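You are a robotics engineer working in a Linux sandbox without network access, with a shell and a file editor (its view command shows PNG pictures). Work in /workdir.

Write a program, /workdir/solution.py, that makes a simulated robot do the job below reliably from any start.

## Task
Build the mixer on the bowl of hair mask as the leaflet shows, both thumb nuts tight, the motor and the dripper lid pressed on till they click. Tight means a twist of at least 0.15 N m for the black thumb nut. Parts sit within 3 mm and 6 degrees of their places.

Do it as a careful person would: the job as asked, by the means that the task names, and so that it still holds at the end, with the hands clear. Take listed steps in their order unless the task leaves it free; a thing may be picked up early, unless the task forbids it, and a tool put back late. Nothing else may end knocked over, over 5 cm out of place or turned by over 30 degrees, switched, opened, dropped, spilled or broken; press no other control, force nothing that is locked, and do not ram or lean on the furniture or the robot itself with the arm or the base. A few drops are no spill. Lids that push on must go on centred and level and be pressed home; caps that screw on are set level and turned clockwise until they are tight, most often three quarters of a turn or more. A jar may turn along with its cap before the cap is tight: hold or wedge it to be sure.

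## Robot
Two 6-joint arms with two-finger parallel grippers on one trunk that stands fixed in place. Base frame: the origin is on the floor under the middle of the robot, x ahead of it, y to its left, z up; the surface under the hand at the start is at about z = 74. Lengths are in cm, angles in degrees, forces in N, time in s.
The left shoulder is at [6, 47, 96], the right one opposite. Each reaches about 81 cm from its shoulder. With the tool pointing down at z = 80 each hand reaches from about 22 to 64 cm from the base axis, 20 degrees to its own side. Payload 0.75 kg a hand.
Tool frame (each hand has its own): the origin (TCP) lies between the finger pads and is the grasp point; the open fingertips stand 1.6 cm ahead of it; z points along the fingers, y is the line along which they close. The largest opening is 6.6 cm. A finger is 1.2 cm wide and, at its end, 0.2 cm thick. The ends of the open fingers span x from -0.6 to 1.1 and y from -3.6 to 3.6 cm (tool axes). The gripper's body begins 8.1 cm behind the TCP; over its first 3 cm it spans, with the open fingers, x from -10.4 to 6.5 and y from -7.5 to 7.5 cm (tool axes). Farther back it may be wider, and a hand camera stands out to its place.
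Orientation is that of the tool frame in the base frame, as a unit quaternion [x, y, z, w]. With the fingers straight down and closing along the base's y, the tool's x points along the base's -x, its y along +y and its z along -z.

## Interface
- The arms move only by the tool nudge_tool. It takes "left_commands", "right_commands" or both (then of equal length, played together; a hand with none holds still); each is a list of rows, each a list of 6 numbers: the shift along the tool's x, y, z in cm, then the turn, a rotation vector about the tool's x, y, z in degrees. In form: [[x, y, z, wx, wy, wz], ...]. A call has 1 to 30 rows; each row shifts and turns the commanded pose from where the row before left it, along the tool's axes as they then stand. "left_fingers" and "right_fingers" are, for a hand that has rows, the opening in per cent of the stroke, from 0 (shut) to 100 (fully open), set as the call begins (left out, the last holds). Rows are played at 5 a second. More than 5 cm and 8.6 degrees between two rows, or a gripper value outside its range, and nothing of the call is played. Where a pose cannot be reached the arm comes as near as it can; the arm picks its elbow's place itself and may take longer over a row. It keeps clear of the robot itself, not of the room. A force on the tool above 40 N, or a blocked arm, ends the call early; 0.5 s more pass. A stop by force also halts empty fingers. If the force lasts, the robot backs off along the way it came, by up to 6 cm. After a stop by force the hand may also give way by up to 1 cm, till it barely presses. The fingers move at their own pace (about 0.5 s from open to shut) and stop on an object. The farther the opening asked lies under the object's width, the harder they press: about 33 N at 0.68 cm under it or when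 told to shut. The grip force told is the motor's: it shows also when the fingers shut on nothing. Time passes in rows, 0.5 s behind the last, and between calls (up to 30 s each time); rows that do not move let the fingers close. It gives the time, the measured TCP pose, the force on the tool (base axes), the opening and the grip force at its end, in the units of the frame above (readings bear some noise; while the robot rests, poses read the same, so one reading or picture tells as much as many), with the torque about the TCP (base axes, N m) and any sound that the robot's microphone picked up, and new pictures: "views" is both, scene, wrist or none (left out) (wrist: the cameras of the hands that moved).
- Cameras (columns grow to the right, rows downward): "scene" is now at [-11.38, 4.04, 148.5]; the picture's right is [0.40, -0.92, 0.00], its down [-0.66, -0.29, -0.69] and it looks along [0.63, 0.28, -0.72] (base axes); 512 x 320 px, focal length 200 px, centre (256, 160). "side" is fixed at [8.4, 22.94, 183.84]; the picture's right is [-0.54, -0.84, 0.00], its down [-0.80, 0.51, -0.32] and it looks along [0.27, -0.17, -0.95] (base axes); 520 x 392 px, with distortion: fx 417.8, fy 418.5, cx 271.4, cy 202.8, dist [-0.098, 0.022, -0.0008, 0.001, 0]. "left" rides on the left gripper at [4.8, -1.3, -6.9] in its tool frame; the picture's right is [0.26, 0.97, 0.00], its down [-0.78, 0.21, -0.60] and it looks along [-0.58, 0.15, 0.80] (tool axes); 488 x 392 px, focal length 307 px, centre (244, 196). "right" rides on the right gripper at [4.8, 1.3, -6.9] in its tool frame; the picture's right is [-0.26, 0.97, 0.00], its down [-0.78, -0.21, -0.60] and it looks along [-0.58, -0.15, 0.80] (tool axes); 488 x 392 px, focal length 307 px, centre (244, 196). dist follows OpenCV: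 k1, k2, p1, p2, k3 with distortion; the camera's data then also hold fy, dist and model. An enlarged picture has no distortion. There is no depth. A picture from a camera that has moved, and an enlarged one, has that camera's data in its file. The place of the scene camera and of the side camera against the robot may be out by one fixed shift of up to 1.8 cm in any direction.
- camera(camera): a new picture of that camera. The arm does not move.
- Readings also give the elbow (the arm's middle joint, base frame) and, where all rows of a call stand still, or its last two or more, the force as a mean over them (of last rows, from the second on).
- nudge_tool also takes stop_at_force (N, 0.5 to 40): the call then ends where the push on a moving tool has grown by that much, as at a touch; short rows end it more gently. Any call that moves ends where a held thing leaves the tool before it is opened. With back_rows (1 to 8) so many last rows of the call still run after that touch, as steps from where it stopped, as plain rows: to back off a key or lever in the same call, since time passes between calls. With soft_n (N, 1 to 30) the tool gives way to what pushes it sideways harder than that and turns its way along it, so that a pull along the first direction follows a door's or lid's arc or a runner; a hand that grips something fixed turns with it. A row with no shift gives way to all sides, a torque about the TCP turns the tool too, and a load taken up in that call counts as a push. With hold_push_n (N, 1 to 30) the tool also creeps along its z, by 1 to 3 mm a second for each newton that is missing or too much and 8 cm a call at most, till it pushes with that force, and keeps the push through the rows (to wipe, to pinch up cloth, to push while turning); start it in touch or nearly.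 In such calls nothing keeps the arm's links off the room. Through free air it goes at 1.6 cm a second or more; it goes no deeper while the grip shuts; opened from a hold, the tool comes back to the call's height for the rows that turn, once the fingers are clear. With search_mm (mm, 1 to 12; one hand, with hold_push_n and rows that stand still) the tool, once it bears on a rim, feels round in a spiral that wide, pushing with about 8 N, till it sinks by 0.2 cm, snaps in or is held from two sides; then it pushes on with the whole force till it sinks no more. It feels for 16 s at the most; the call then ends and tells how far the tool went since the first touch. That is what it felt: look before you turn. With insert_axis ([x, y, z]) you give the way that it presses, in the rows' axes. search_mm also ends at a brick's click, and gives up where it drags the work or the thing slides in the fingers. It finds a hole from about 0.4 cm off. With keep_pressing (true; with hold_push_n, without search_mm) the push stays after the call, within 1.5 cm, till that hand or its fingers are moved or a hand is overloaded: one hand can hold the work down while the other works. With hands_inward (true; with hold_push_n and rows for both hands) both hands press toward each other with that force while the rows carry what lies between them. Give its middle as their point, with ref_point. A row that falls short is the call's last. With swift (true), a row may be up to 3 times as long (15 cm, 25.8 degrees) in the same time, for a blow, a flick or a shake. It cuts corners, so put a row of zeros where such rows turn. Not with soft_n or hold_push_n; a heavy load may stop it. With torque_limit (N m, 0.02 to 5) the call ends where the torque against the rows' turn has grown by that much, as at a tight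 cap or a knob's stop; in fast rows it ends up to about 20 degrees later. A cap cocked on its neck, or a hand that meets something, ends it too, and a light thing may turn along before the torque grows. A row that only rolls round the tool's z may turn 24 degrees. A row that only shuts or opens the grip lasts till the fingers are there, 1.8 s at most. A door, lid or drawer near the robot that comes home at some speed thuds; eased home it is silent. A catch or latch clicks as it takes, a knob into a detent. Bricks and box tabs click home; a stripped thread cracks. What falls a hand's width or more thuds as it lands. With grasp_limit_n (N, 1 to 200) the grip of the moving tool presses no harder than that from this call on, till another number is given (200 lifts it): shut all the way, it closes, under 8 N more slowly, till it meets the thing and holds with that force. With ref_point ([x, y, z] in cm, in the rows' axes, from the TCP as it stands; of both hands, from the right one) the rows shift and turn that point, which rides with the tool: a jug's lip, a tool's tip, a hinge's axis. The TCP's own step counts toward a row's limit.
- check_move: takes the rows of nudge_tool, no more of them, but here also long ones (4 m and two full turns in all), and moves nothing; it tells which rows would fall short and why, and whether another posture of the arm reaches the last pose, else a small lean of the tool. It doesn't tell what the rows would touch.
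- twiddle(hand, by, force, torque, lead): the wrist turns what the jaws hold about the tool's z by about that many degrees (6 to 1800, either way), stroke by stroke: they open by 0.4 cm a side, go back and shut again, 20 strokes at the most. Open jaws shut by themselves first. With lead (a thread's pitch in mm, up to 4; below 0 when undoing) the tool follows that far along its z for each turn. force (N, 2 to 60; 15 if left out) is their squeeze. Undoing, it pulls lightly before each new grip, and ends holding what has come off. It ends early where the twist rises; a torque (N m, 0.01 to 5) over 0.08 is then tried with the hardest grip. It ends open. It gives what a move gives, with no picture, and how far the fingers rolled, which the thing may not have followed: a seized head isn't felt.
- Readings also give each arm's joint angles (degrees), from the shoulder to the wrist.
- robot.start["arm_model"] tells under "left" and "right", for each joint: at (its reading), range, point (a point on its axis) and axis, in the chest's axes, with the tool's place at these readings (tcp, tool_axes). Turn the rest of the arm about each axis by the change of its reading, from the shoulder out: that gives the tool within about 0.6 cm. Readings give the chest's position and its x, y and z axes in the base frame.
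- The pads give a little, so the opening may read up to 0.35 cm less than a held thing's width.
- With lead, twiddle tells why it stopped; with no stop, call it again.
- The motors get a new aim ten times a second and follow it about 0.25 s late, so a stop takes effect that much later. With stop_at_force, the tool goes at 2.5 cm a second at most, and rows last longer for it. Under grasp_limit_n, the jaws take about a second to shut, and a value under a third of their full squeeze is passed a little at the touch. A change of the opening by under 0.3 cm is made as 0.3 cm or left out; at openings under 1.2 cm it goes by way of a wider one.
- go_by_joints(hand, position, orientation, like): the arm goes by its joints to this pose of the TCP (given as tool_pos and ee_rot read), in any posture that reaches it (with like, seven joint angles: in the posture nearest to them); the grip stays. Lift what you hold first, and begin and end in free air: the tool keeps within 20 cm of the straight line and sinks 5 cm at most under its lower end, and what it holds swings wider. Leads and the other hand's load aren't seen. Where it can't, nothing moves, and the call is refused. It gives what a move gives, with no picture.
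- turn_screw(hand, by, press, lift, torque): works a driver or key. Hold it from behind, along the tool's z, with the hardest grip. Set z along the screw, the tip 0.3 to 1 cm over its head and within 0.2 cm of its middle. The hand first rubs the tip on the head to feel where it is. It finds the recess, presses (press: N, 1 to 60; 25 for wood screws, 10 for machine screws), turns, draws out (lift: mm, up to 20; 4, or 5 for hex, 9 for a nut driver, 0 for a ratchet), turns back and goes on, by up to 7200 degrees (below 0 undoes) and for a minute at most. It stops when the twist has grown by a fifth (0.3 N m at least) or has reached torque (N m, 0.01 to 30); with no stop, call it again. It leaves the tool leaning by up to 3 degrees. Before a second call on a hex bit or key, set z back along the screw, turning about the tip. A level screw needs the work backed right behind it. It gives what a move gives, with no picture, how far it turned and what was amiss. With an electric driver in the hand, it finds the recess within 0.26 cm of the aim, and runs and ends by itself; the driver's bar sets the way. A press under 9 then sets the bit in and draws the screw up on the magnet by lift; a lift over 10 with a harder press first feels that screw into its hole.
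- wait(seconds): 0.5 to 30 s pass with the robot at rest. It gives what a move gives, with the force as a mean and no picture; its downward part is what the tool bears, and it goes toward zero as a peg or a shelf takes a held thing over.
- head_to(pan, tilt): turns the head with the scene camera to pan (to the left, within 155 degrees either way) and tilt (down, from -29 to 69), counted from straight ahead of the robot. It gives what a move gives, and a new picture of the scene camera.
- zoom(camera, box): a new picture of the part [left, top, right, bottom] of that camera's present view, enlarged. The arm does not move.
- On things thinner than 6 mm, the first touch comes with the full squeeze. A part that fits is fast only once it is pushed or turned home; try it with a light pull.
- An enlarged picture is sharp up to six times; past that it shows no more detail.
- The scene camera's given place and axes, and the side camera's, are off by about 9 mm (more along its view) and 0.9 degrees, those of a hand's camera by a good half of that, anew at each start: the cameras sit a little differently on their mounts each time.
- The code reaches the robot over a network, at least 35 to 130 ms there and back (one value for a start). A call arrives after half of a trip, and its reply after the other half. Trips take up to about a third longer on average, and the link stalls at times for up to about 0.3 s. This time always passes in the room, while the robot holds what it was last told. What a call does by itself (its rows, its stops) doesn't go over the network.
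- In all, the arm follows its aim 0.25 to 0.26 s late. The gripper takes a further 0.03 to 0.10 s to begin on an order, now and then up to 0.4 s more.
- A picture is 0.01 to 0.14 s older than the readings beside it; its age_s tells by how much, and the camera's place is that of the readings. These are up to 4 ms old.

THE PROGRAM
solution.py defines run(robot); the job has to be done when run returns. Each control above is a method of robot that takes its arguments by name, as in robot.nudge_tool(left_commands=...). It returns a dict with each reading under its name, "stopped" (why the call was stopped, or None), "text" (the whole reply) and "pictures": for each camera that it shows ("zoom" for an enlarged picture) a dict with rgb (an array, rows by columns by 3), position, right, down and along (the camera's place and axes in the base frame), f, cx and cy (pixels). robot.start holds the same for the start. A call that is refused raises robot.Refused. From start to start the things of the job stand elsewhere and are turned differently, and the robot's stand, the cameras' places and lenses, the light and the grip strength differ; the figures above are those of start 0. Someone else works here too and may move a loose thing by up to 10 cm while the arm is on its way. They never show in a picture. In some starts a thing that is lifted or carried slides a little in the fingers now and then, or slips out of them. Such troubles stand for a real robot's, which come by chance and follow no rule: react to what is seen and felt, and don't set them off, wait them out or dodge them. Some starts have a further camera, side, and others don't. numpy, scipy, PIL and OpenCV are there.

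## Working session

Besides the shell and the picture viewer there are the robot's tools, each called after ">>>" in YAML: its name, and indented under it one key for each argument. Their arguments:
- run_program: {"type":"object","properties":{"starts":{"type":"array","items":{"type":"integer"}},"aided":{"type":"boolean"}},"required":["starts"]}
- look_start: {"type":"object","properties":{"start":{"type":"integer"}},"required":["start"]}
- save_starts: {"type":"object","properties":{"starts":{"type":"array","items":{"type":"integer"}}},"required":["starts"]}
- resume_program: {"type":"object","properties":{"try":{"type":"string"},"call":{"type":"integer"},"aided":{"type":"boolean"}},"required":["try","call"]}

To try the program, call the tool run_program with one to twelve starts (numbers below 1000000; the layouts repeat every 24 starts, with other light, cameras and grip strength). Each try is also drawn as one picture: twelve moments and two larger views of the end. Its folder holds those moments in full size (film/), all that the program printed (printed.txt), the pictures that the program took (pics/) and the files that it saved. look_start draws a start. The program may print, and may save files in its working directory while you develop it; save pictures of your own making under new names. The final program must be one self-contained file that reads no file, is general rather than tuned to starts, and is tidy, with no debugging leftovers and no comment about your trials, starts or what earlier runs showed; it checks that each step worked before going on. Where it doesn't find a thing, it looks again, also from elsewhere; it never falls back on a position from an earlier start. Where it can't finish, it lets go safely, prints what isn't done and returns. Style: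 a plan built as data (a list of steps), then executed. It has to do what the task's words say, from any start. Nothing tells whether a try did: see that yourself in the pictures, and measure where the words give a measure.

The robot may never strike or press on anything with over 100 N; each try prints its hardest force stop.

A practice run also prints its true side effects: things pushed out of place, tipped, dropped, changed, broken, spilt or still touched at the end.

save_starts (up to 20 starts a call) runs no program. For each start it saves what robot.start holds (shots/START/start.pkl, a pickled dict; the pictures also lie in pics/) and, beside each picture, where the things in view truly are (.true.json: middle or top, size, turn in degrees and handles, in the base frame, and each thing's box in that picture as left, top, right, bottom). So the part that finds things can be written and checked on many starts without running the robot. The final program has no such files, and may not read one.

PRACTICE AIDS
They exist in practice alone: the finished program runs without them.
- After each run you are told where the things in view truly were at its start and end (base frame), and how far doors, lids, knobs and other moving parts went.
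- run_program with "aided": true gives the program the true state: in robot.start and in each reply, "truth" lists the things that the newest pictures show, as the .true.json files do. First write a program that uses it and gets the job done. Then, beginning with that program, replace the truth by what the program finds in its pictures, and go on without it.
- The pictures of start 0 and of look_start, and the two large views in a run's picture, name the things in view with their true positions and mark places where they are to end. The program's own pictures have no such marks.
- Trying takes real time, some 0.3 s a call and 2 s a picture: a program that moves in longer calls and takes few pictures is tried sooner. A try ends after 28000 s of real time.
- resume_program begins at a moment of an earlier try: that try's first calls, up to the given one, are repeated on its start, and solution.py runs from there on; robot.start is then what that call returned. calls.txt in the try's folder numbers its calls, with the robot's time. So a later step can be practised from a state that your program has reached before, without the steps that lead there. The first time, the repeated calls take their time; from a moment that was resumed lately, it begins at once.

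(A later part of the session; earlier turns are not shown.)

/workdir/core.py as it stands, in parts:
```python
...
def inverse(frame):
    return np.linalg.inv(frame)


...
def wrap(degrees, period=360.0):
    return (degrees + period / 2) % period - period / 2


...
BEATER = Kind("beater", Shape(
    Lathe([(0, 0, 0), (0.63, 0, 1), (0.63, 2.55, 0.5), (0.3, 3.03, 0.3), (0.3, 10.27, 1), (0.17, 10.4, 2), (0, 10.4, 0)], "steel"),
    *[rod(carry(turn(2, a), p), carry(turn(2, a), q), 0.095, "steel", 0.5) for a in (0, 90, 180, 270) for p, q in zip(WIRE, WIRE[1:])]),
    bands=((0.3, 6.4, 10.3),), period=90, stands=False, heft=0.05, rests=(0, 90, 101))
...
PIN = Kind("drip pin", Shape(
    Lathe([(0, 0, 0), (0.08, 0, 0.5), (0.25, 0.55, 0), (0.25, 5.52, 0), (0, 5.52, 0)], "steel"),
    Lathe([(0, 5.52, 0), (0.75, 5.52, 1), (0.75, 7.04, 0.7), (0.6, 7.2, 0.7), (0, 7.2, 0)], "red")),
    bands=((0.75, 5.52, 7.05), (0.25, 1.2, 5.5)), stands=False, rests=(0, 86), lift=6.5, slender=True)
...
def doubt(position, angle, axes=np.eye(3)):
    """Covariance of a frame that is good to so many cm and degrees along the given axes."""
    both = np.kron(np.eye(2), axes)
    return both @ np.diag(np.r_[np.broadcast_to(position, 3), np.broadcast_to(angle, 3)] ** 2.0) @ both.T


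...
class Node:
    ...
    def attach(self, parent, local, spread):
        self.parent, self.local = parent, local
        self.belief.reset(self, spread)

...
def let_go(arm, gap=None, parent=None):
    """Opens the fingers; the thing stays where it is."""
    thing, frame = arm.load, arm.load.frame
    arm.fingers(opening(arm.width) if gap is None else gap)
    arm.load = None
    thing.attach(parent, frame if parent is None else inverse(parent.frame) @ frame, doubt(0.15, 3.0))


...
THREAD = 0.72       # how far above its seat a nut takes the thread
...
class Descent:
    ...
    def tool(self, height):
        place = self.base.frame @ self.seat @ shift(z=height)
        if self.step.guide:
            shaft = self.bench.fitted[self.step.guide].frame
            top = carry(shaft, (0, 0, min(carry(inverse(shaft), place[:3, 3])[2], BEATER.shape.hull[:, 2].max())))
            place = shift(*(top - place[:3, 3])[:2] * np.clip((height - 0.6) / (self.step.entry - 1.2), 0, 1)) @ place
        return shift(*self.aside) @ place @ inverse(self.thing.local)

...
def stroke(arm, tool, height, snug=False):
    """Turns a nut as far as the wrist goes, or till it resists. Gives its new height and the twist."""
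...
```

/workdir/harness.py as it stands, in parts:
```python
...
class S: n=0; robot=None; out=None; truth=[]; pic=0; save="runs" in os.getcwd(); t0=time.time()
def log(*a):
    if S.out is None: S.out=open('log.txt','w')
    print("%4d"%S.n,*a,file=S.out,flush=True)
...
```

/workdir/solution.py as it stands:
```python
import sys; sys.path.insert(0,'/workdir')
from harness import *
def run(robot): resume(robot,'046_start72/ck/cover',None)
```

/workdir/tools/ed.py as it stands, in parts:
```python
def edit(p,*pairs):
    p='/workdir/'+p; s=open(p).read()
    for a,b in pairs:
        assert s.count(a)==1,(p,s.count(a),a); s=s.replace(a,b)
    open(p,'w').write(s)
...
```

```bash
cd /workdir && cat src/h_takestock.py && cat harness.py && cat dev_wrapper.py && cat tools/res.sh tools/mis.sh tools/seg.sh
```

```text
# ---------------------------------------------------------------- finding the things

LIKELY = {HOLDER_BOARD: 0.15, PEG_BOARD: 0.15, LEAFLET: 0.15, BOWL: 0.2, ORANGE: 0.25, BLUE: 0.25, PIN: 0.25}
RIVALS = ((HOLDER_BOARD,), (PEG_BOARD,), (LEAFLET,), (BOWL, LID, COVER, MOTOR, DRIPPER), (ORANGE, BLUE, CAP, NUT, BUSH, PIN), (BEATER,))
LEAFLET_PLACES = list(product((72, 88), (0, 16, 32)))
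GAPS = (6.6, 5.0, 3.6, 6.6, 4.3, 5.8, 6.6, 3.0)


def ground(bench, thing, frame, camera):
    """Takes a sighting into the belief: the thing rests on a board or on the table, and flat if it is clear of all edges."""
    kind, eye = thing.kind, camera.frame[:3, 3]

    def lowered(frame, level):
        ray = carry(frame, kind.shape.centre) - eye
        return shift(*ray * (level - carry(frame, kind.shape.hull)[:, 2].min()) / ray[2]) @ frame

    raised = lowered(frame, BOARD_Z)
    inside = bench.over_board(carry(raised, np.vstack([kind.shape.centre, kind.shape.hull])))
    level = BOARD_Z if kind not in STEADY and inside[0] > 0 and (inside.min() > 0 or abs(wrap(tilt_of(frame), 90)) < 8) else TABLE_Z
    if kind in STEADY or (inside.min() > 0.7 or inside.max() < -0.9) and abs(wrap(tilt_of(frame), 180)) < 12:
        frame = nudged(frame, np.r_[0, 0, 0, turn_between(frame[:3, 2], UP * frame[2, 2])], carry(frame, kind.shape.centre))
        height, lean = (0.04, 0.25) if kind.keyed else (0.25, 3.0)
    else:
        height, lean = 0.4, 3.0 if kind.keyed else 9.0
    spin = 50 if kind is BOWL else 4 if kind.keyed else 30 if tilt_of(frame) < 12 else 9
    thing.put(lowered(frame, level), camera, (0.4, 0.4, height), (lean, lean, spin))


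def home_of(bench, thing):
    """Where a thing was last seen, or else the board that its like lie on."""
    return thing.centre if thing.centre[2] > 50 else bench.boards[thing.kind in (BEATER, BUSH, LID)].centre


def look_for(bench, camera, view, things, found):
    """Shares sightings out among missing things, the likeliest first. The rest are kept as leads."""
    def worth(thing, seen):
        centre = carry(seen.frame, thing.kind.shape.centre)
        astray = length((centre - home_of(bench, thing))[:2]) * (thing.kind not in STEADY)
        doubted = sum(length(centre[:2] - place) < 3 for place in thing.false_places)
        return seen.score - (0.25 if camera is bench.head else 0.04) * np.clip((astray - 22) / 20, 0, 1) - 0.0001 * astray - 0.08 * doubted

    offers = [(worth(thing, seen), thing, seen) for thing in things for seen in found if seen.kind is thing.kind]
    for score, thing, seen in sorted(offers, key=lambda offer: -offer[0]):
        if thing.missing and is_free(thing.kind, seen.frame, bench.screens(thing)):
            if score > LIKELY.get(thing.kind, 0.3):
                state = bench.belief.state()
                ground(bench, thing, seen.frame, camera)
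                if not is_free(thing.kind, thing.frame, [twin.body for twin in bench.all(thing.kind) if twin is not thing and not twin.missing]):
                    bench.belief.go_back(state)
            elif score > (0.17 if camera is bench.head else 0.22):
                thing.leads.append((score, carry(seen.frame, thing.kind.shape.centre)))


def review(bench, camera, view):
    """Checks the loose parts that a picture should show, and then looks for all that is missing."""
    view.frame = camera.frame
    for thing in bench.things:
        if thing.parent is None and not thing.missing and thing.kind not in STEADY:
            view.screens = []
            whole = view.outline(*thing.body)[3].sum()
            view.screens = bench.screens(thing)
            if view.holds(view.project(carry(thing.frame, thing.kind.shape.hull))).all() and view.outline(*thing.body)[3].sum() > 0.75 * whole:
                thing.missing = True
                found = sightings(view, thing.kind, [thing.centre], 2.0, [thing.frame], 3)
                look_for(bench, camera, view, [thing], found)
                thing.missing &= all(seen.score < 0.16 for seen in found)
    spacing = 16 if camera is bench.head else 6
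    places = [(x, y) for x in range(23 + spacing // 2, 73, spacing) for y in range(-46 + spacing // 2, 82, spacing)]
    for kinds in RIVALS:
        view.screens, missing, found = bench.screens(None), [thing for thing in bench.all(*kinds) if thing.missing], []
        for kind in dict.fromkeys(thing.kind for thing in missing):
            held = [seen for seen in sightings(view, PIN, [], 0, [bench.boards[0].frame @ PIN_IN_HOLDER] * (kind is PIN)) if seen.score > 0.35]
            found += held or sightings(view, kind, LEAFLET_PLACES if kind is LEAFLET else places, 0.6 * spacing)
        look_for(bench, camera, view, missing, found)


def search(bench, thing):
    """Looks for a missing thing with the hands' cameras: where it seems to be, else ever farther from its home."""
    home, followed = home_of(bench, thing), []
    points = [home] + sorted(map(np.array, product((32, 46, 60), range(-34, 72, 15), (BOARD_Z,))), key=lambda point: length(home - point))
    while thing.missing and points:
        for score, lead in sorted(thing.leads, key=lambda lead: -lead[0]):
            if score > 0.17 + 0.02 * len(followed) and all(length(lead - other) > 3 for other in followed):
                followed.append(lead)
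                points.insert(0, lead)
                break
        point = points.pop(0)
        arm = bench.left if point[1] > 5 else bench.right
        if not arm.load:
            bench.park(arm.mate)
            for _ in bench.tour(arm, point, 21, 1):
                review(bench, arm.camera, bench.snap(arm))
    thing.leads = []
    if thing.missing:
        raise Mishap(f"the {thing.kind.name} is not to be found")


def overlook(bench):
    for arm in bench.arms:
        bench.park(arm)
    return bench.overview()


def follow_bowl(bench, view):
    """Finds the bowl with what is built on it in a picture of the whole bench. Tells whether it has been moved."""
    mark = bench.fitted.get("cover") or bench.fitted.get("lid")
    if mark is None:
        return False
    before, best, outcome = mark.frame, 0.0, None
    for far, angle, least in ((4, 25, 0.3), (6, 75, 0.36)):
        with bench.belief.trial():
            bench.bowl.loosen((far, far, 0.02), (0.05, 0.05, angle))
            score = bench.measure(bench.head, view, mark, least) or 0
            if score > best + 0.05:
                moved = length(difference(mark.frame, before) * (1, 1, 0, 0, 0, 0.15)) > 1.5
                best, outcome = score, bench.belief.state() if moved else None
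        if best > 0.5:
            break
    if outcome:
        bench.belief.go_back(outcome)
        bench.bowl.loosen((0.4, 0.4, 0.01), (0.01, 0.01, 2))
    return bool(outcome)


def calibrate(bench, arm, targets):
    """Looks at large things from postures far apart, and so learns the errors of the arm and its camera."""
    looks, before = [], bench.belief.cov.copy()
    for gap, thing in zip(GAPS, [thing for thing in targets if not thing.missing] * len(GAPS)):
        options = bench.vantages(arm, thing.centre, 15 + 1.2 * thing.kind.shape.radius)
        if len(options):
            apart = [np.linalg.norm((options - joints) * (1, 1, 1, 1, 1, 0.5), axis=1) for joints, *_ in looks]
            bench.travel(arm, options[np.min(apart, 0).argmax() if looks else 0], gap)
            view = bench.snap(arm)
            looks.append((arm.joints, arm.gap, view))

    def take_in(first, least):
        """Goes through the looks from one of them on. Gives how well they agree with each other."""
        agreement = 0.0
        for arm.joints, arm.gap, view in looks[first:] + looks[:first]:
            bench.measure_fingers(arm, view)
            view.frame, view.screens = arm.camera.frame, [arm.body]
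            shown = {thing: view.outline(*thing.body)[3].sum() for thing in bench.all(BOWL, LID, COVER, MOTOR, *BOARDS)}
            for thing in sorted(shown, key=shown.get, reverse=True):
                if shown[thing] > least:
                    agreement += max((bench.measure(arm.camera, view, thing) or 0) - 0.3, 0) * shown[thing]
        return agreement

    def tried(first):
        with bench.belief.trial():
            return take_in(first, 130)

    first = max(range(len(looks)), key=tried, default=0)
    take_in(first, 130)
    bench.belief.cov = before
    take_in(first, 60)
    arm.note(arm.reply)
    bench.park(arm)


def survey(bench, step):
    review(bench, bench.head, overlook(bench))
    for thing in bench.all(*STEADY):
        if thing.missing:
            search(bench, thing)
    calibrate(bench, bench.right, bench.all(COVER, MOTOR))
    calibrate(bench, bench.left, bench.all(BOWL, LID))
    for thing in bench.things:
        if thing.missing:
            search(bench, thing)


def afloat(bench, thing):
    """How far a loose part seems to hang over what it should rest on, or to be sunk in it."""
    corners = carry(thing.frame, thing.kind.shape.hull)
    inside, bottom = bench.over_board(corners), corners[:, 2].min()
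    return abs(bottom - np.clip(bottom, BOARD_Z if inside.min() > 0.3 else TABLE_Z, BOARD_Z if inside.max() > -0.3 else TABLE_Z))


def identify(bench, arm, thing):
    """Looks closely at a loose part from two sides, to be sure of how it lies."""
    looks, guesses = [], []
    for _ in bench.tour(arm, thing.centre, 15 + thing.kind.shape.radius, 2):
        if not looks:
            review(bench, arm.camera, bench.snap(arm))
        if thing.missing:
            raise Lost(thing)
        view = bench.snap(arm, [thing], 2.5)
        view.screens = bench.screens(thing)
        looks.append((arm.joints, view))
        for seen in sightings(view, thing.kind, [thing.centre], 1.2, [thing.frame], 2):
            if len(guesses) < 3 + 2 * len(looks) and all(length(other[:3, 2] - seen.frame[:3, 2]) > 0.15 for _, other in guesses):
                guesses.append((arm.joints, seen.frame))

    def adopt(guess):
        """Takes a guess into the belief. Gives the length of the edges that bear it out."""
        arm.joints, frame = guess
        ground(bench, thing, frame, arm.camera)
        evidence = 0.0
        for arm.joints, view in looks:
            score = bench.measure(arm.camera, view, thing, 0.27)
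            evidence += max((score or 0) - 0.22, 0) * np.sqrt(view.outline(*thing.body)[3].sum())
        return evidence * np.exp(-2.5 * afloat(bench, thing) ** 2)

    def tried(guess):
        with bench.belief.trial():
            return adopt(guess) * (1.1 if tilt_of(thing.frame) < 35 else 1)

    if not guesses or adopt(max(guesses, key=tried)) < 0.8:
        raise Lost(thing)


"""Development wrappers: logging, overlays, checkpoints."""
import sys,os,time,pickle,io,json,glob
sys.path.insert(0,'/workdir')
import core
from core import *
np.set_printoptions(precision=2,suppress=True,linewidth=200)
KINDS={k.name:k for k in vars(core).values() if isinstance(k,Kind)}
TRUE={'mixer bowl':BOWL,'bowl lid':LID,'wire beater':BEATER,'grey bush':BUSH,'orange gear':ORANGE,'blue gear':BLUE,'gear cover':COVER,'black thumb nut':NUT,'cordless motor':MOTOR,'oil dripper':DRIPPER,'dripper lid':CAP,'red drip pin':PIN}
class S: n=0; robot=None; out=None; truth=[]; pic=0; save="runs" in os.getcwd(); t0=time.time()
def log(*a):
    if S.out is None: S.out=open('log.txt','w')
    print("%4d"%S.n,*a,file=S.out,flush=True)
S.seen={}
core.print=lambda *a: (log('MISHAP',*a),print(*a))
def watch(truth):
    for t in truth:
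        if t['name'] in ('cordless motor','mixer bowl','oil dripper','dripper lid','red drip pin','gear cover','bowl lid','blue gear'):
            o=S.seen.get(t['name'])
            if o is None or length(np.subtract(o['centre'],t['centre']))>0.25 or abs(wrap(o['yaw']-t['yaw']))>4:
                if o is not None and o['centre'][2]<79 and t['centre'][2]<79: log('  moved',t['name'],o['centre'],o['yaw'],'->',t['centre'],t['yaw'])
                S.seen[t['name']]=t
class Spy:
    def __init__(s,robot): s.r=robot; s.start=robot.start; s.Refused=robot.Refused; S.robot=s
    def __getattr__(s,name):
        def f(**k):
            S.n+=1
            try: r=getattr(s.r,name)(**k)
            except s.Refused as e: log('REFUSED',name,str(e)[:200]); raise
            if r.get('truth'): S.truth=r['truth']+(S.truth if k.get('camera')=='scene' and name=='zoom' else []); watch(r['truth'])
            extra=[l for l in r['text'].split('\n') if l and not l.startswith(('left_','right_','left joints','right joints','time_s','chest','head pan','zoom','scene','picture','stops so far','taken'))]
            if r['stopped'] or (extra and name not in('zoom',)): log('   !',name,r['stopped'] or '',[e[:220] for e in extra if e!=r['stopped']])
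            return r
        return f
def overlay(view,shape,frames,name):
    out=[view.outline(shape,T,500)[1] for T in frames]; px=np.vstack(out)
    if not len(px): return
    lo,hi=np.maximum(px.min(0)-25,0).astype(int),np.minimum(px.max(0)+25,view.size).astype(int)
    k=400/max(hi-lo); im=cv2.resize(view.rgb[lo[1]:hi[1],lo[0]:hi[0]],None,fx=k,fy=k,interpolation=cv2.INTER_CUBIC)
    im=(255*(im/255.)**0.75).astype(np.uint8)
    for P,c in zip(out,[(255,0,255),(0,255,255)]):
        for p in P[::1 if c[0] else 3]:
            x,y=(p-lo+0.5)*k-0.5; cv2.circle(im,(int(x*8),int(y*8)),7,c,-1,cv2.LINE_AA,3)
    os.makedirs('m',exist_ok=True); cv2.imwrite('m/%04d_%s.jpg'%(S.n,name.replace(' ','')),im[::-1,::-1,::-1])
def true_of(thing):
    c=[t for t in S.truth if TRUE.get(t['name']) is thing.kind]
    return min(c,key=lambda t:length(thing.centre-t['centre'])) if c else None
def wrap_(owner,name,after=None,before=None):
    old=getattr(owner,name)
    def new(*a,**k):
        if before: before(*a,**k)
        r=old(*a,**k)
        if after: after(r,*a,**k)
        return r
    setattr(owner,name,new)
def on_match(fit,bench,view,kind,frame,unsure):
    d=difference(fit.frame,frame,kind.shape.centre)
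    S.last='%s score %.2f seen %d step %s chi %.0f'%(kind.name,fit.score,fit.seen,d,d@np.linalg.solve(unsure,d))
    if kind.name=='fingers': log('  m',S.last)
    elif S.save: overlay(view,kind.shape,[fit.frame,frame],kind.name)
def on_measure(r,bench,camera,view,thing,*a):
    if r is None: return
    t=true_of(thing)
    log('  m' if r else '  m FAIL',getattr(camera.parent,'side','head')[0],S.last,*(['true',thing.centre-t['centre'],'tilt %.1f/%d'%(tilt_of(thing.frame),t['tilt'])] if t else []))
wrap_(Bench,'match',on_match); wrap_(Bench,'measure',on_measure)
wrap_(Bench,'route',lambda r,b,arm,goal,gap=None: log(' travel',arm.side,goal.round(),'short %.1f'%r[1]))
wrap_(Arm,'settle',lambda r,arm,goal,point=(0,0,0),*a,**k: log('  settle',difference(arm.frame,goal,point)))
wrap_(Arm,'fingers',lambda r,arm,gap,**k: log('  fingers',arm.side,gap,'->',arm.gap,arm.reply[arm.side+'_grip_force']))
wrap_(core.Descent,'sink',lambda r,d,h: log('  sink to %.2f at %.2f'%(h,d.height),'aside',d.aside,'off',difference(d.arm.frame,d.tool(d.height),d.thing.local[:3,3]),'F',d.arm.reply[d.arm.side+'_force'],'gap',d.arm.gap))
def pitch(hold): return round(float(np.degrees(np.arctan2(-hold[0,2],-hold[2,2]))))
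wrap_(core,'pick',before=lambda b,arm,thing,hold,width,lift: log('PICK',arm.side,thing.kind.name,'pitch',pitch(hold),'w',width,'at',thing.centre))
wrap_(core,'stage',before=lambda b,arm,frame: log('STAGE',arm.side,frame[:3,3]))
wrap_(core,'hand_over',before=lambda b,arm,o: log('PASS',arm.side,[pitch(h) for h,w in o]))
wrap_(core.Descent,'line_up',before=lambda d: log('FIT',d.arm.side,d.step.name,'pitch',pitch(d.arm.load.local)))
wrap_(core,'put_down',before=lambda b,arm: log('PUT DOWN',arm.side))
wrap_(core,'follow_bowl',lambda r,b,v: log('FOLLOW BOWL',r,b.bowl.centre,'%.0f'%yaw_of(b.bowl.frame)))
wrap_(core,'search',before=lambda b,t: log('SEARCH',t.kind.name))
wrap_(core,'check_seat',lambda r,b,arm,t,*a: log('SEAT',t.kind.name,np.array(seat_error(t,t.parent.frame@t.seat))))
def on_look_for(r,b,camera,view,things,found):
    for thing in things:
        t=true_of(thing); sc=np.array([s.score for s in found if s.kind is thing.kind][:3])
        if thing.missing and len(things)>1 and camera is not b.head and not (sc>0.2).any(): continue
        log('  spot',thing.kind.name,*(['MISSING'] if thing.missing else [thing.centre,'tilt %d'%tilt_of(thing.frame)]+(['true',thing.centre-t['centre'],t['tilt']] if t else [])),sc)
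        if thing.missing and len(things)==1 and S.save: cv2.imwrite('m/%04d_miss_%s.jpg'%(S.n,thing.kind.name.replace(' ','')),view.rgb[:,:,::-1])
wrap_(core,'look_for',on_look_for)
wrap_(core,'identify',lambda r,b,arm,t: log('IDENT',t.kind.name,t.centre,'tilt %d'%tilt_of(t.frame),*(['true',t.centre-true_of(t)['centre'],true_of(t)['tilt']] if true_of(t) else [])))
def yaws(): return [(t['name'],t['yaw']) for t in S.truth if t['name'] in('mixer bowl','bowl lid')]
wrap_(core,'lid_askew',lambda r,b,*a: log('ASKEW %.1f bowl %.1f lid %.1f'%(r,yaw_of(b.bowl.frame),yaw_of(b.fitted['lid'].frame)),yaws()))
wrap_(core,'hook_nearer',before=lambda b,t: log('HOOK',t.kind.name,t.centre))
wrap_(core,'slide_way',lambda r,*a: log('SLIDE',r[:3,3]))
wrap_(core,'fetch_nearer',before=lambda b,t: log('FETCH NEARER',t.kind.name))
wrap_(core,'seat_error',lambda r,t,seat: log('  nut off',np.array(r)) if t.kind is NUT and t.parent in t.belief.nodes[:6] and r[1]<1 else 0)
def hook(step):
    act=step.action
    def action(b,s):
        log('STEP',s.name); act(b,s); b.done.add(s.name); checkpoint(b,s.name)
    step.action=action
for _s in PLAN: hook(_s)
def resume(robot,path,upto=None):
    robot=Spy(robot); b=restore('/workdir/runs/'+path+'.pkl'); log('undone',execute(b,PLAN[:upto])); return b
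os.makedirs('m',exist_ok=True) if S.save else 0
class P(pickle.Pickler):
    def persistent_id(s,o):
        if isinstance(o,Kind): return o.name
        if isinstance(o,Spy): return 'robot'
class U(pickle.Unpickler):
    def persistent_load(s,i): return S.robot if i=='robot' else KINDS[i]
def checkpoint(bench,tag):
    os.makedirs('ck',exist_ok=True)
    for a in bench.arms: a.reply={k:v for k,v in a.reply.items() if k!='pictures'}
    with open('ck/%s.pkl'%tag,'wb') as f: P(f).dump((bench,S.n))
    log('CHECKPOINT',tag,'call',S.n,'real %.0f cpu %.0f'%(time.time()-S.t0,time.process_time()),'robot',bench.left.reply['time_s'])
def restore(path):
    bench,S.n=U(open(path,'rb')).load(); vars(bench).setdefault('dragged','nut' in path.split('/')[-1])
    for a in bench.arms: a.droop=a.droop*(int(path.split('runs/')[1][:3])>44)
    return bench
def true_things(start):
    T={}
    for f in glob.glob('/workdir/shots/%d/pics/*.true.json'%start):
        for t in json.load(open(f))['things']: T[(t['name'],tuple(t['centre']))]=t
    return list(T.values())
def _before_follow(arm,path,*a,**k): S.f0=(arm.joints.copy(),arm.aim.copy(),arm.droop.copy())
def _after_follow(r,arm,path,pace=1.0,rest=1,free=True,**k):
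    with open('servo.jsonl','a') as f: f.write(json.dumps(dict(n=S.n,side=arm.side,q0=S.f0[0].tolist(),a0=S.f0[1].tolist(),droop=S.f0[2].tolist(),path=np.array(path).tolist(),aim=arm.aim.tolist(),q=arm.joints.tolist(),free=free,pace=pace,rest=rest,load=arm.load.kind.name if arm.load else None,t=arm.reply['time_s'],stop=bool(r)))+'\n')
def rejoin(b,run,n):
    """Arms' state as it was after call n of a run."""
    S.n=n
    for a in b.arms: a.note(S.robot.start)
    for l in open('/workdir/runs/%s/servo.jsonl'%run):
        d=json.loads(l)
        if d['n']<=n:
            a=b.left if d['side']=='left' else b.right; a.aim=np.array(d['aim']); a.droop=np.array(d['droop'])
def tr(*names): return [(t['name'][-5:],t['centre'],t['yaw'],t['tilt']) for t in S.truth if t['name'] in names and t['centre'][2]>78]
wrap_(Arm,'roll',lambda r,arm,d,*a,**k: log('  roll %.0f at %.0f T %.2f F %.0f'%(d,arm.rolled,arm.twist,arm.push),*tr('bowl lid','black thumb nut')) if d>0 else 0)
wrap_(Arm,'press',lambda r,arm,goal,way,force,*a,**k: log('  press',force,'F',arm.reply[arm.side+'_force'],'at',difference(arm.frame,goal)))
_t=core.tighten
def _tighten(arm):
    old=arm.play
    def play(*a,**k): r=old(*a,**k); log('   tighten at %.0f T %.2f F %.0f'%(arm.rolled,arm.twist,arm.push),*tr('bowl lid')); return r
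    arm.play=play
    try: return _t(arm)
    finally: del arm.play
core.tighten=_tighten
def _nm(r,ways,arm):
    if r[0]!='fit' and abs(pitch(ways.thing.local))<ways.step.slant:
        sp=turn(2,np.arange(0,360,360 if ways.thing.kind.keyed else 5)); h=(ways.thing.local@sp)[None]
        j=arm.solve(ways.base.frame@ways.step.seats[0]@inverse(h[0])); k=strain(j).argmin()
        log('  NOFIT cost %.1f'%ways.seat_costs(arm,h,np.array([arm.width])).min(),'slant %.1f'%np.degrees(np.arccos(-h[0,0,2,2])),'q',j[k].round(),'strain %.1f'%strain(j[k]),h[0,0,:3,3])
wrap_(Ways,'next_move',_nm)
wrap_(core,'put_away',before=lambda b,arm: log('PUT AWAY',arm.side))
import sys; sys.path.insert(0,'/workdir')
from harness import *
def run(robot): core.run(Spy(robot))
#!/bin/bash
# res.sh checkpoint [upto]
cat > /workdir/solution.py <<F
import sys; sys.path.insert(0,'/workdir')
from harness import *
def run(robot): resume(robot,'$1',${2:-None})
F
#!/bin/bash
for d in /workdir/runs/$1_start*; do echo "== ${d##*_}: $(grep CHECKPOINT $d/log.txt | tail -1 | cut -c1-90)"; grep -e MISHAP -e Traceback $d/log.txt | sed 's/MISHAP //; s/is not where it was thought to be/LOST/; s/ the / /g' | awk '{n=$1; $1=""; if($0==p){c++} else {if(p)printf "%s%s%s;", pn, p, (c>1?" x"c:""); p=$0; pn=n; c=1}} END{printf "%s%s%s\n", pn, p, (c>1?" x"c:"")}' | cut -c1-${W:-900}; done
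#!/bin/bash
# seg.sh run start from to
grep -v -e "m fingers" -e "stops so far" /workdir/runs/$1_start$2/log.txt | awk -v a=$3 -v b=$4 '$1>=a && $1<=b' | cut -c1-${W:-170}
```

```bash
cd /workdir && grep -n -e tighten -e "roll " -e STEP -e "press" runs/049_start72/log.txt | cut -c1-150 | head -120; cat runs/049_start72/printed.txt | tail -30 | cut -c1-600
```

```text
1: 433 STEP thumb nut 1
51: 467   press 7 F [8.6, -6.9, 14.0] at [ 0.04 -0.17 -0.   -0.49  0.02  0.33]
52: 468   roll 312 at 156 T 0.03 F 7 ('l lid', [46.6, 19.1, 84.7], -101.0, 0) ('b nut', [46.0, 13.6, 88.1], -156.0, 0)
59: 474 STEP thumb nut 1 tight
66: 481   press 7 F [7.8, -6.4, 15.0] at [ 0.02  0.01  0.02 -0.15 -0.17  0.05]
67: 482   roll 312 at 155 T 0.06 F 11 ('l lid', [46.6, 19.1, 84.7], -101.0, 0) ('b nut', [46.0, 13.6, 88.0], -107.0, 0)
72: 490   press 7 F [-1.6, 1.5, 13.4] at [-0.17  0.12 -0.19  0.15  0.26  0.17]
73: 491   roll 312 at 156 T 0.03 F 11 ('l lid', [46.7, 19.0, 84.7], -102.0, 0) ('b nut', [45.9, 13.5, 88.0], -60.0, 0)
78: 498   press 7 F [-3.2, 2.0, 11.3] at [ 0.03 -0.02  0.01 -0.14 -0.18 -0.14]
79: 499   roll 312 at 155 T 0.06 F 11 ('l lid', [46.7, 19.0, 84.7], -102.0, 0) ('b nut', [45.9, 13.5, 87.9], -10.0, 0)
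84: 507   press 7 F [-6.7, 5.6, 10.0] at [-0.06 -0.01  0.03 -0.09 -0.03 -0.24]
85: 508   roll 312 at 155 T 0.02 F 12 ('l lid', [46.7, 19.0, 84.7], -102.0, 0) ('b nut', [45.9, 13.6, 87.8], 38.0, 0)
90: 515   press 7 F [-0.2, 1.4, 9.8] at [ 0.01 -0.04 -0.13 -0.05 -0.    0.03]
91: 517   roll 312 at 156 T 0.04 F 9 ('l lid', [46.6, 19.1, 84.7], -102.0, 0) ('b nut', [45.9, 13.6, 87.7], 86.0, 0)
96: 525   press 7 F [7.6, -6.0, 16.1] at [ 0.04 -0.05  0.28 -0.11 -0.14 -0.  ]
98: 527   roll 312 at 152 T -0.11 F 1 ('l lid', [46.6, 19.1, 84.7], -101.0, 0) ('b nut', [45.9, 13.6, 87.6], 149.0, 0)
99: 528    tighten at 153 T 0.08 F 0 ('l lid', [46.7, 19.1, 84.7], -103.0, 0)
100: 529    tighten at 156 T 0.21 F 4 ('l lid', [46.8, 19.0, 84.7], -105.0, 0)
101: 530    tighten at 159 T 0.25 F 7 ('l lid', [46.8, 19.0, 84.7], -105.0, 0)
102: 531    tighten at 161 T 0.32 F 9 ('l lid', [46.9, 19.0, 84.7], -105.0, 0)
103: 532    tighten at 164 T 0.24 F 7 ('l lid', [46.9, 19.0, 84.7], -105.0, 0)
111: 537 STEP thumb nut 2
192: 589   press 7 F [2.5, -1.9, 12.1] at [ 0.03 -0.   -0.06  0.02 -0.04 -0.19]
193: 590   roll 312 at 156 T 0.02 F 9 ('l lid', [46.7, 19.1, 84.7], -106.0, 0) ('b nut', [48.6, 24.2, 88.1], -158.0, 0) ('b nut', [45.6, 13.7, 87.6], 
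204: 596 STEP thumb nut 2 tight
211: 603   press 7 F [1.0, -0.5, 11.7] at [-0.01  0.05 -0.01 -0.15 -0.06  0.01]
212: 604   roll 312 at 155 T 0.07 F 14 ('l lid', [46.7, 19.1, 84.7], -106.0, 0) ('b nut', [48.5, 24.3, 88.0], -110.0, 0) ('b nut', [45.5, 13.7, 87.6],
217: 611   press 7 F [4.3, -2.0, 13.0] at [ 0.04  0.   -0.08 -0.06 -0.06  0.06]
218: 612   roll 312 at 156 T 0.07 F 12 ('l lid', [46.6, 19.1, 84.7], -105.0, 0) ('b nut', [48.4, 24.3, 88.0], -61.0, 0) ('b nut', [45.5, 13.7, 87.6], 
223: 619   press 7 F [4.6, -1.8, 14.7] at [ 0.04  0.03  0.02 -0.06  0.02 -0.16]
224: 620   roll 312 at 155 T 0.08 F 12 ('l lid', [46.6, 19.1, 84.7], -105.0, 0) ('b nut', [48.4, 24.4, 87.9], -14.0, 0) ('b nut', [45.6, 13.7, 87.6], 
229: 628   press 7 F [0.1, -0.3, 13.2] at [ 0.02 -0.07  0.02 -0.22 -0.22  0.12]
230: 629   roll 312 at 155 T 0.07 F 13 ('l lid', [46.6, 19.1, 84.7], -105.0, 0) ('b nut', [48.4, 24.4, 87.8], 37.0, 0) ('b nut', [45.6, 13.7, 87.6], 1
235: 636   press 7 F [-6.2, 3.3, 7.4] at [-0.06  0.02 -0.17 -0.02  0.01  0.17]
236: 638   roll 312 at 156 T 0.05 F 8 ('l lid', [46.6, 19.2, 84.7], -104.0, 0) ('b nut', [48.3, 24.4, 87.7], 86.0, 0) ('b nut', [45.7, 13.7, 87.6], 16
241: 645   press 7 F [7.1, -4.4, 13.8] at [ 0.02 -0.01 -0.02 -0.12 -0.13 -0.15]
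243: 647   roll 312 at 137 T -0.14 F 2 ('l lid', [46.6, 19.2, 84.7], -103.0, 0) ('b nut', [48.3, 24.5, 87.6], 150.0, 0) ('b nut', [45.8, 13.7, 87.6], 
244: 648    tighten at 137 T 0.22 F 3 ('l lid', [46.6, 19.2, 84.7], -104.0, 0)
245: 649    tighten at 140 T 0.22 F 2 ('l lid', [46.5, 19.2, 84.7], -105.0, 0)
246: 650    tighten at 143 T 0.21 F 5 ('l lid', [46.5, 19.1, 84.7], -106.0, 0)
247: 651    tighten at 146 T 0.29 F 8 ('l lid', [46.5, 19.1, 84.7], -108.0, 0)
248: 652    tighten at 149 T 0.32 F 8 ('l lid', [46.5, 19.1, 84.7], -108.0, 0)
249: 653    tighten at 152 T 0.33 F 11 ('l lid', [46.5, 19.1, 84.7], -108.0, 0)
250: 654    tighten at 154 T 0.37 F 8 ('l lid', [46.5, 19.1, 84.7], -109.0, 0)
261: 659 STEP thumb nut 1 still tight
268: 669   press 7 F [-0.9, 0.2, 13.3] at [-0.11 -0.   -0.09  0.06  0.07 -0.23]
269: 670    tighten at -154 T 0.06 F 8 ('l lid', [46.6, 19.0, 84.7], -108.0, 0)
270: 671    tighten at -150 T 0.06 F 10 ('l lid', [46.6, 19.0, 84.7], -108.0, 0)
271: 672    tighten at -148 T 0.08 F 10 ('l lid', [46.6, 19.0, 84.7], -108.0, 0)
272: 673    tighten at -145 T 0.06 F 13 ('l lid', [46.6, 19.0, 84.7], -108.0, 0)
273: 674    tighten at -142 T 0.11 F 12 ('l lid', [46.6, 19.0, 84.7], -108.0, 0)
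274: 675    tighten at -139 T 0.14 F 13 ('l lid', [46.6, 19.0, 84.7], -108.0, 0)
275: 676    tighten at -136 T 0.18 F 10 ('l lid', [46.6, 19.0, 84.7], -108.0, 0)
276: 677    tighten at -133 T 0.19 F 11 ('l lid', [46.6, 19.0, 84.7], -108.0, 0)
277: 678    tighten at -131 T 0.20 F 9 ('l lid', [46.6, 19.0, 84.7], -109.0, 0)
278: 679    tighten at -128 T 0.25 F 14 ('l lid', [46.7, 19.0, 84.7], -109.0, 0)
279: 680    tighten at -125 T 0.28 F 10 ('l lid', [46.7, 19.0, 84.7], -109.0, 0)
280: 681    tighten at -122 T 0.24 F 10 ('l lid', [46.7, 19.0, 84.7], -110.0, 0)
281: 682    tighten at -119 T 0.30 F 10 ('l lid', [46.7, 19.0, 84.7], -110.0, 0)
282: 683    tighten at -116 T 0.25 F 11 ('l lid', [46.7, 19.0, 84.7], -110.0, 0)
283: 684    tighten at -113 T 0.21 F 9 ('l lid', [46.7, 19.0, 84.7], -110.0, 0)
291: 690 STEP lid square on the bowl
320: 710 STEP motor
376: 755   press 10 F [2.1, -1.2, 15.7] at [ 0.04 -0.02  0.07 -0.12 -0.05  0.21]
377: 756   press 15 F [-8.7, 5.4, 16.6] at [ 0.05 -0.02  0.06 -0.12 -0.05  0.21]
379: 757   press 19 F [-0.1, 0.0, 23.4] at [ 0.04 -0.02  0.03 -0.04 -0.19  0.22]
387: 762 STEP motor clicked
389: 762 STEP dripper
448: 796 STEP dripper lid
527: 846   press 10 F [6.4, -5.1, 17.0] at [ 0.07 -0.04  0.03 -0.08 -0.39 -0.15]
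528: 847   press 15 F [7.6, -5.5, 23.3] at [ 0.03  0.03 -0.05 -0.08 -0.39 -0.04]
529: 848   press 19 F [6.1, -3.9, 22.6] at [-0.05  0.08 -0.1  -0.16 -0.25 -0.03]
531: 849   press 23 F [2.0, -1.4, 26.3] at [-0.03  0.09 -0.25 -0.19  0.    0.11]
538: 854 STEP dripper lid clicked
540: 854 STEP drip pin
592: 900 STEP lid still square
```

```bash
cd /workdir && ls runs/049_start72 && tail -5 runs/049_start72/calls.txt | cut -c1-300; for s in 72 74 75 78 79 65 66; do echo == $s; grep -e "tighten at" -e "STEP thumb" runs/046_start$s/log.txt | awk '/STEP/{printf "\n%s: ", $0} /tighten at/{printf "%s/%s ", $4,$6}'; echo; done | cut -c1-420
```

```text
calls.txt
ck
film
film.png
log.txt
m
pics
printed.txt
solution.py
901 1587.1 s nudge_tool
902 1587.2 s zoom
903 1591.1 s nudge_tool
904 1591.1 s zoom
905 1591.5 s zoom
== 72

 433 STEP thumb nut 1: 
 589 STEP thumb nut 1: 
 647 STEP thumb nut 1 tight: 140/0.07 142/0.22 145/0.22 148/0.23 151/0.31 154/0.28 157/0.33 160/0.31 163/0.29 165/0.36 
 707 STEP thumb nut 2: 
 746 STEP thumb nut 2 tight: -52/0.10 -49/0.10 -46/0.13 -43/0.21 -41/0.26 -38/0.30 -35/0.24 -31/0.24 -29/0.24 -25/0.18 
 812 STEP thumb nut 1 still tight: -154/0.24 -152/0.24 -149/0.20 -145/0.14 -142/0.15 -139/0.19 -155/0.29 -152/0.26 -149/0.23 -145/0.23 -142/0.18 -139/0.08 
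== 74

 396 STEP thumb nut 1: 
 452 STEP thumb nut 1 tight: 152/0.13 154/0.22 157/0.28 160/0.31 162/0.30 166/0.26 
 504 STEP thumb nut 2: 
 563 STEP thumb nut 2 tight: 142/0.12 145/0.09 148/0.18 151/0.08 153/0.23 156/0.21 159/0.22 162/0.32 165/0.25 
 615 STEP thumb nut 1 still tight: -155/0.27 -152/0.34 -149/0.29 -146/0.27 -143/0.25 -139/0.28 
== 75

 491 STEP thumb nut 1: 
 547 STEP thumb nut 1 tight: 158/0.07 162/0.07 165/0.09 146/0.10 148/0.13 151/0.32 153/0.37 
 603 STEP thumb nut 2: 
 658 STEP thumb nut 2 tight: -137/0.21 -134/0.19 -130/0.15 -128/0.19 -125/0.22 -122/0.23 -155/0.19 -152/0.22 -149/0.28 -146/0.29 -143/0.26 -140/0.18 -135/-0.02 -133/0.03 
 733 STEP thumb nut 1 still tight: -154/0.18 -152/0.25 -148/0.25 -146/0.27 -143/0.29 -140/0.32 -137/0.39 
== 78

 674 STEP thumb nut 1: 
 712 STEP thumb nut 1 tight: 148/0.18 150/0.33 153/0.32 156/0.34 
 762 STEP thumb nut 2: 
 823 STEP thumb nut 2 tight: 142/0.16 145/0.17 148/0.11 151/0.18 154/0.17 157/0.21 -155/0.22 -152/0.20 -148/0.21 -145/0.14 -143/0.23 -140/0.26 -137/0.30 -134/0.35 -131/0.34 
 890 STEP thumb nut 1 still tight: -154/0.11 -151/0.15 -148/0.14 -145/0.20 -143/0.26 -140/0.28 -137/0.31 -134/0.36 
== 79

 423 STEP thumb nut 1: 
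 482 STEP thumb nut 1 tight: 144/0.12 146/0.16 150/0.17 152/0.21 155/0.30 158/0.24 161/0.27 164/0.28 167/0.29 
 541 STEP thumb nut 2: 
 605 STEP thumb nut 2 tight: 
 666 STEP thumb nut 2 tight: -153/0.07 -150/0.01 -147/0.03 -144/0.07 -141/0.08 -138/0.05 -135/0.04 -132/0.06 145/0.13 148/0.24 150/0.28 153/0.30 156/0.30 160/0.25 162/0.24 166/0.11 
 704 STEP thumb nut 1 still tight: -154/0.19 -151/0.14 -148/0.11 -144/0.11 -142/0.15 -139/0.26 -137/0.37 -134/0.33 
== 65

 461 STEP thumb nut 1: 
 513 STEP thumb nut 1 tight: 151/0.15 154/0.14 157/0.21 160/0.23 162/0.22 165/0.20 -155/0.21 -152/0.23 -150/0.35 -146/0.22 -143/0.16 -140/0.21 -137/0.29 
 580 STEP thumb nut 2: 
 635 STEP thumb nut 2 tight: 155/0.08 158/0.12 160/0.18 163/0.23 166/0.26 -156/0.24 -152/0.17 -149/0.19 -146/0.12 -143/0.12 -140/0.10 -154/0.14 -152/0.20 -149/0.21 -146/0.11 -143/0.08 -140/0.03 -137/0.07 -156/0.26 -153/0.21 -150/0.18 -147/0.34 -143/0.17 -140/0.13 
 722 STEP thumb nut 1 still tight: -154/0.13 -151/0.03 -149/0.33 -146/0.25 -143/0.26 -140/0.32 -137/0.40 
== 66

 473 STEP thumb nut 1: 
 534 STEP thumb nut 1 tight: 152/0.20 155/0.25 157/0.26 160/0.34 163/0.31 166/0.30 
 587 STEP thumb nut 2: 
 620 STEP thumb nut 2: 
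 652 STEP thumb nut 2 tight: 142/0.12 145/0.18 148/0.11 151/0.16 154/0.20 156/0.26 159/0.23 162/0.25 165/0.25 
 712 STEP thumb nut 2 tight: -154/0.24 -152/0.30 -149/0.41 
 727 STEP thumb nut 1 still tight: -152/0.05 -149/0.09 -147/0.17 -144/0.16 -141/0.20 -138/0.23 -135/0.20 -132/0.25 -129/0.25 -126/0.28 -124/0.31 -121/0.32 -118/0.33 -113/0.15 -112/0.24 
```

```bash
cd /workdir && grep -n -e "roll " runs/049_start72/log.txt | tail -8 | cut -c1-220; ls runs/049_start72/pics | tail -5; ls runs/049_start72/pics | wc -l; for s in 72 74 75 78 79 65 66; do echo == $s; grep -e "roll " runs/046_start$s/log.txt | tail -2 | cut -c1-220; done
```

```text
98: 527   roll 312 at 152 T -0.11 F 1 ('l lid', [46.6, 19.1, 84.7], -101.0, 0) ('b nut', [45.9, 13.6, 87.6], 149.0, 0)
193: 590   roll 312 at 156 T 0.02 F 9 ('l lid', [46.7, 19.1, 84.7], -106.0, 0) ('b nut', [48.6, 24.2, 88.1], -158.0, 0) ('b nut', [45.6, 13.7, 87.6], 167.0, 0)
212: 604   roll 312 at 155 T 0.07 F 14 ('l lid', [46.7, 19.1, 84.7], -106.0, 0) ('b nut', [48.5, 24.3, 88.0], -110.0, 0) ('b nut', [45.5, 13.7, 87.6], 167.0, 0)
218: 612   roll 312 at 156 T 0.07 F 12 ('l lid', [46.6, 19.1, 84.7], -105.0, 0) ('b nut', [48.4, 24.3, 88.0], -61.0, 0) ('b nut', [45.5, 13.7, 87.6], 167.0, 0)
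224: 620   roll 312 at 155 T 0.08 F 12 ('l lid', [46.6, 19.1, 84.7], -105.0, 0) ('b nut', [48.4, 24.4, 87.9], -14.0, 0) ('b nut', [45.6, 13.7, 87.6], 168.0, 0)
230: 629   roll 312 at 155 T 0.07 F 13 ('l lid', [46.6, 19.1, 84.7], -105.0, 0) ('b nut', [48.4, 24.4, 87.8], 37.0, 0) ('b nut', [45.6, 13.7, 87.6], 168.0, 0)
236: 638   roll 312 at 156 T 0.05 F 8 ('l lid', [46.6, 19.2, 84.7], -104.0, 0) ('b nut', [48.3, 24.4, 87.7], 86.0, 0) ('b nut', [45.7, 13.7, 87.6], 169.0, 0)
243: 647   roll 312 at 137 T -0.14 F 2 ('l lid', [46.6, 19.2, 84.7], -103.0, 0) ('b nut', [48.3, 24.5, 87.6], 150.0, 0) ('b nut', [45.8, 13.7, 87.6], 169.0, 0)
957_zoom.png
959_zoom.json
959_zoom.png
960_zoom.json
960_zoom.png
230
== 72
 790   roll 312 at 155 T 0.09 F 13 ('l lid', [46.7, 19.2, 84.7], -101.0, 0) ('b nut', [46.1, 13.7, 87.6], 117.0, 0) ('b nut', [48.1, 24.6, 87.6], -88.0, 0)
 797   roll 312 at -53 T -0.10 F 2 ('l lid', [46.8, 19.2, 84.7], -101.0, 0) ('b nut', [46.1, 13.7, 87.6], 117.0, 0) ('b nut', [48.2, 24.5, 87.6], 168.0, 0)
== 74
 595   roll 312 at 155 T 0.07 F 12 ('l lid', [42.7, 13.0, 84.7], -106.0, 0) ('b nut', [44.6, 18.2, 87.7], -56.0, 0) ('b nut', [41.6, 7.6, 87.6], -163.0, 0)
 601   roll 312 at 140 T -0.08 F 2 ('l lid', [42.9, 12.9, 84.7], -104.0, 0) ('b nut', [44.6, 18.2, 87.6], 11.0, 0) ('b nut', [42.0, 7.5, 87.6], -161.0, 0)
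== 75
 702   roll 312 at 156 T 0.03 F 12 ('l lid', [45.4, 15.3, 84.7], 146.0, 0) ('b nut', [40.6, 18.1, 87.6], 74.0, 0) ('b nut', [49.7, 11.9, 87.6], 145.0, 0)
 708   roll 312 at -138 T -0.14 F 2 ('l lid', [45.3, 15.3, 84.7], 145.0, 0) ('b nut', [40.6, 18.2, 87.6], 73.0, 0) ('b nut', [49.6, 11.9, 87.6], 127.0, 0)
== 78
 856   roll 312 at 156 T 0.08 F 11 ('l lid', [42.3, 24.8, 84.7], -127.0, 0) ('b nut', [39.4, 20.2, 87.6], -140.0, 0) ('b nut', [46.0, 29.0, 87.7], -158.0, 0)
 864   roll 312 at 141 T -0.09 F 0 ('l lid', [42.3, 24.8, 84.7], -127.0, 0) ('b nut', [39.4, 20.2, 87.6], -140.0, 0) ('b nut', [45.9, 29.0, 87.6], -89.0, 0)
== 79
 676   roll 312 at 156 T 0.08 F 15 ('l lid', [47.3, 18.6, 84.7], 34.0, 0) ('b nut', [42.5, 15.8, 87.7], -159.0, 0) ('b nut', [51.6, 22.0, 87.6], 9.0, 0)
 691   roll 288 at 144 T -0.15 F -1 ('l lid', [47.2, 18.6, 84.7], 33.0, 0) ('b nut', [42.4, 15.9, 87.6], -99.0, 0) ('b nut', [51.6, 21.9, 87.6], 8.0, 0)
== 65
 669   roll 312 at 155 T -0.04 F 12 ('l lid', [40.0, 20.4, 84.7], -135.0, 0) ('b nut', [44.2, 24.0, 87.7], 98.0, 0) ('b nut', [36.4, 16.2, 87.6], -148.0, 0)
 677   roll 312 at 154 T -0.16 F 1 ('l lid', [40.0, 20.4, 84.7], -136.0, 0) ('b nut', [44.2, 24.0, 87.6], 157.0, 0) ('b nut', [36.4, 16.3, 87.6], -149.0, 0)
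== 66
 693   roll 312 at 141 T -0.10 F 2 ('l lid', [50.0, 20.2, 84.7], 51.0, 0) ('b nut', [53.1, 24.8, 87.6], 75.0, 0) ('b nut', [46.2, 16.2, 87.6], -23.0, 0)
 734   roll 312 at -153 T -0.17 F -2 ('l lid', [50.2, 20.1, 84.7], 51.0, 0) ('b nut', [53.4, 24.6, 87.6], 76.0, 0) ('b nut', [46.4, 16.1, 87.6], -35.0, 0)
```

```bash
cd /workdir && python3 - <<'E'
import sys; sys.path.insert(0,'tools')
from ed import edit
edit('src/k_fit.py',("""    arm.load = None
    height, _ = stroke(arm, descent.tool(THREAD), THREAD)
""","""    tool, arm.load = descent.tool(THREAD), None
    nut.attach(descent.base, inverse(descent.base.frame) @ nut.frame, doubt(0.1, 2.0))
    height, _ = stroke(arm, tool, THREAD)
"""))
edit('src/h_takestock.py',("BLUE: 0.25, PIN: 0.25}","BLUE: 0.25, PIN: 0.25, BEATER: 0.27}"))
edit('harness.py',("""def watch(truth):
""","""S.nuts=None
def watch(truth):
    lid=[t for t in truth if t['name']=='bowl lid']; nuts=[t for t in truth if t['name']=='black thumb nut' and 87.4<t['centre'][2]<87.75]
    if lid and nuts:
        now=[round(float(wrap(t['yaw']-lid[0]['yaw']))) for t in nuts]
        if S.nuts is None or len(now)!=len(S.nuts) or max(abs(wrap(a-b)) for a,b in zip(now,S.nuts))>1.5: log('    nuts on lid',now); S.nuts=now
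"""))
E
python3 tools/build.py; tools/res.sh 046_start72/ck/cover 19; python3 -c "
import core
for i,s in enumerate(core.PLAN): print(i,s.name)" | sed -n 12,22p
```

```text
11 cover
12 thumb nut 1
13 thumb nut 1 tight
14 thumb nut 2
15 thumb nut 2 tight
16 thumb nut 1 still tight
17 lid square on the bowl
18 motor
19 motor clicked
20 dripper
21 dripper lid
```

```bash
cd /workdir && tools/res.sh 046_start72/ck/cover 18; cat solution.py
```

```text
import sys; sys.path.insert(0,'/workdir')
from harness import *
def run(robot): resume(robot,'046_start72/ck/cover',18)
```

>>> resume_program:
  try: "046_start72"
  call: 433
  aided: true

```text
start 72: the program ran to its end; ended at 1276 s after 282 calls; force stops 0; side effects: none; picture: runs/050_start72/film.png
truly, at the start (base frame, cm): mixer bowl middle [46.6, 18.9, 78.4], turned -99.0 degrees; wire beater middle [34.2, 56.9, 80.0], turned -25.0 degrees; grey bush middle [27.9, 43.2, 74.9], turned -39.0 degrees; orange gear middle [33.9, -25.6, 75.4], turned 122.0 degrees; wire beater middle [35.0, 37.4, 80.0], turned -135.0 degrees; grey bush middle [41.6, 59.8, 75.5], turned -95.0 degrees; orange gear middle [57.8, -23.9, 75.6], turned 105.0 degrees; bowl lid middle [50.5, 39.6, 77.5], turned 78.0 degrees; blue gear middle [37.4, -6.7, 76.1], turned 91.0 degrees; gear cover middle [45.4, -6.2, 77.2], turned -92.0 degrees; oil dripper middle [57.8, 2.2, 77.1], turned 139.0 degrees; red drip pin middle [57.3, -18.1, 78.7], turned -92.0 degrees; black thumb nut middle [55.7, -14.8, 75.8], turned -109.0 degrees; black thumb nut middle [37.0, -1.3, 75.8], turned -4.0 degrees; cordless motor middle [47.2, -23.2, 77.0], turned 74.0 degrees; dripper lid middle [60.6, -12.2, 75.5], turned -97.0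 degrees
truly, at the end (base frame, cm): mixer bowl middle [46.6, 18.9, 78.4], turned -99.0 degrees; wire beater middle [46.9, 21.0, 80.5], turned -61.0 degrees; wire beater middle [46.3, 16.7, 80.5], turned -154.0 degrees; bowl lid middle [46.6, 18.7, 84.7], turned -100.0 degrees; blue gear middle [50.0, 16.9, 85.5], turned 99.0 degrees; gear cover middle [48.3, 18.5, 85.8], turned -100.0 degrees; oil dripper middle [57.8, 2.2, 77.1], turned 139.0 degrees; red drip pin middle [57.3, -18.1, 78.7], turned -92.0 degrees; black thumb nut middle [48.0, 24.1, 87.6], turned 145.0 degrees; black thumb nut middle [46.0, 13.3, 87.6], turned 144.0 degrees; cordless motor middle [48.0, -21.6, 77.0], turned 64.0 degrees; dripper lid middle [60.6, -12.2, 75.5], turned -97.0 degrees; parts board middle [44.6, 50.5, 75.4], turned -91.0 degrees; leaflet middle [76.8, 19.3, 87.3], turned -84.0 degrees
```

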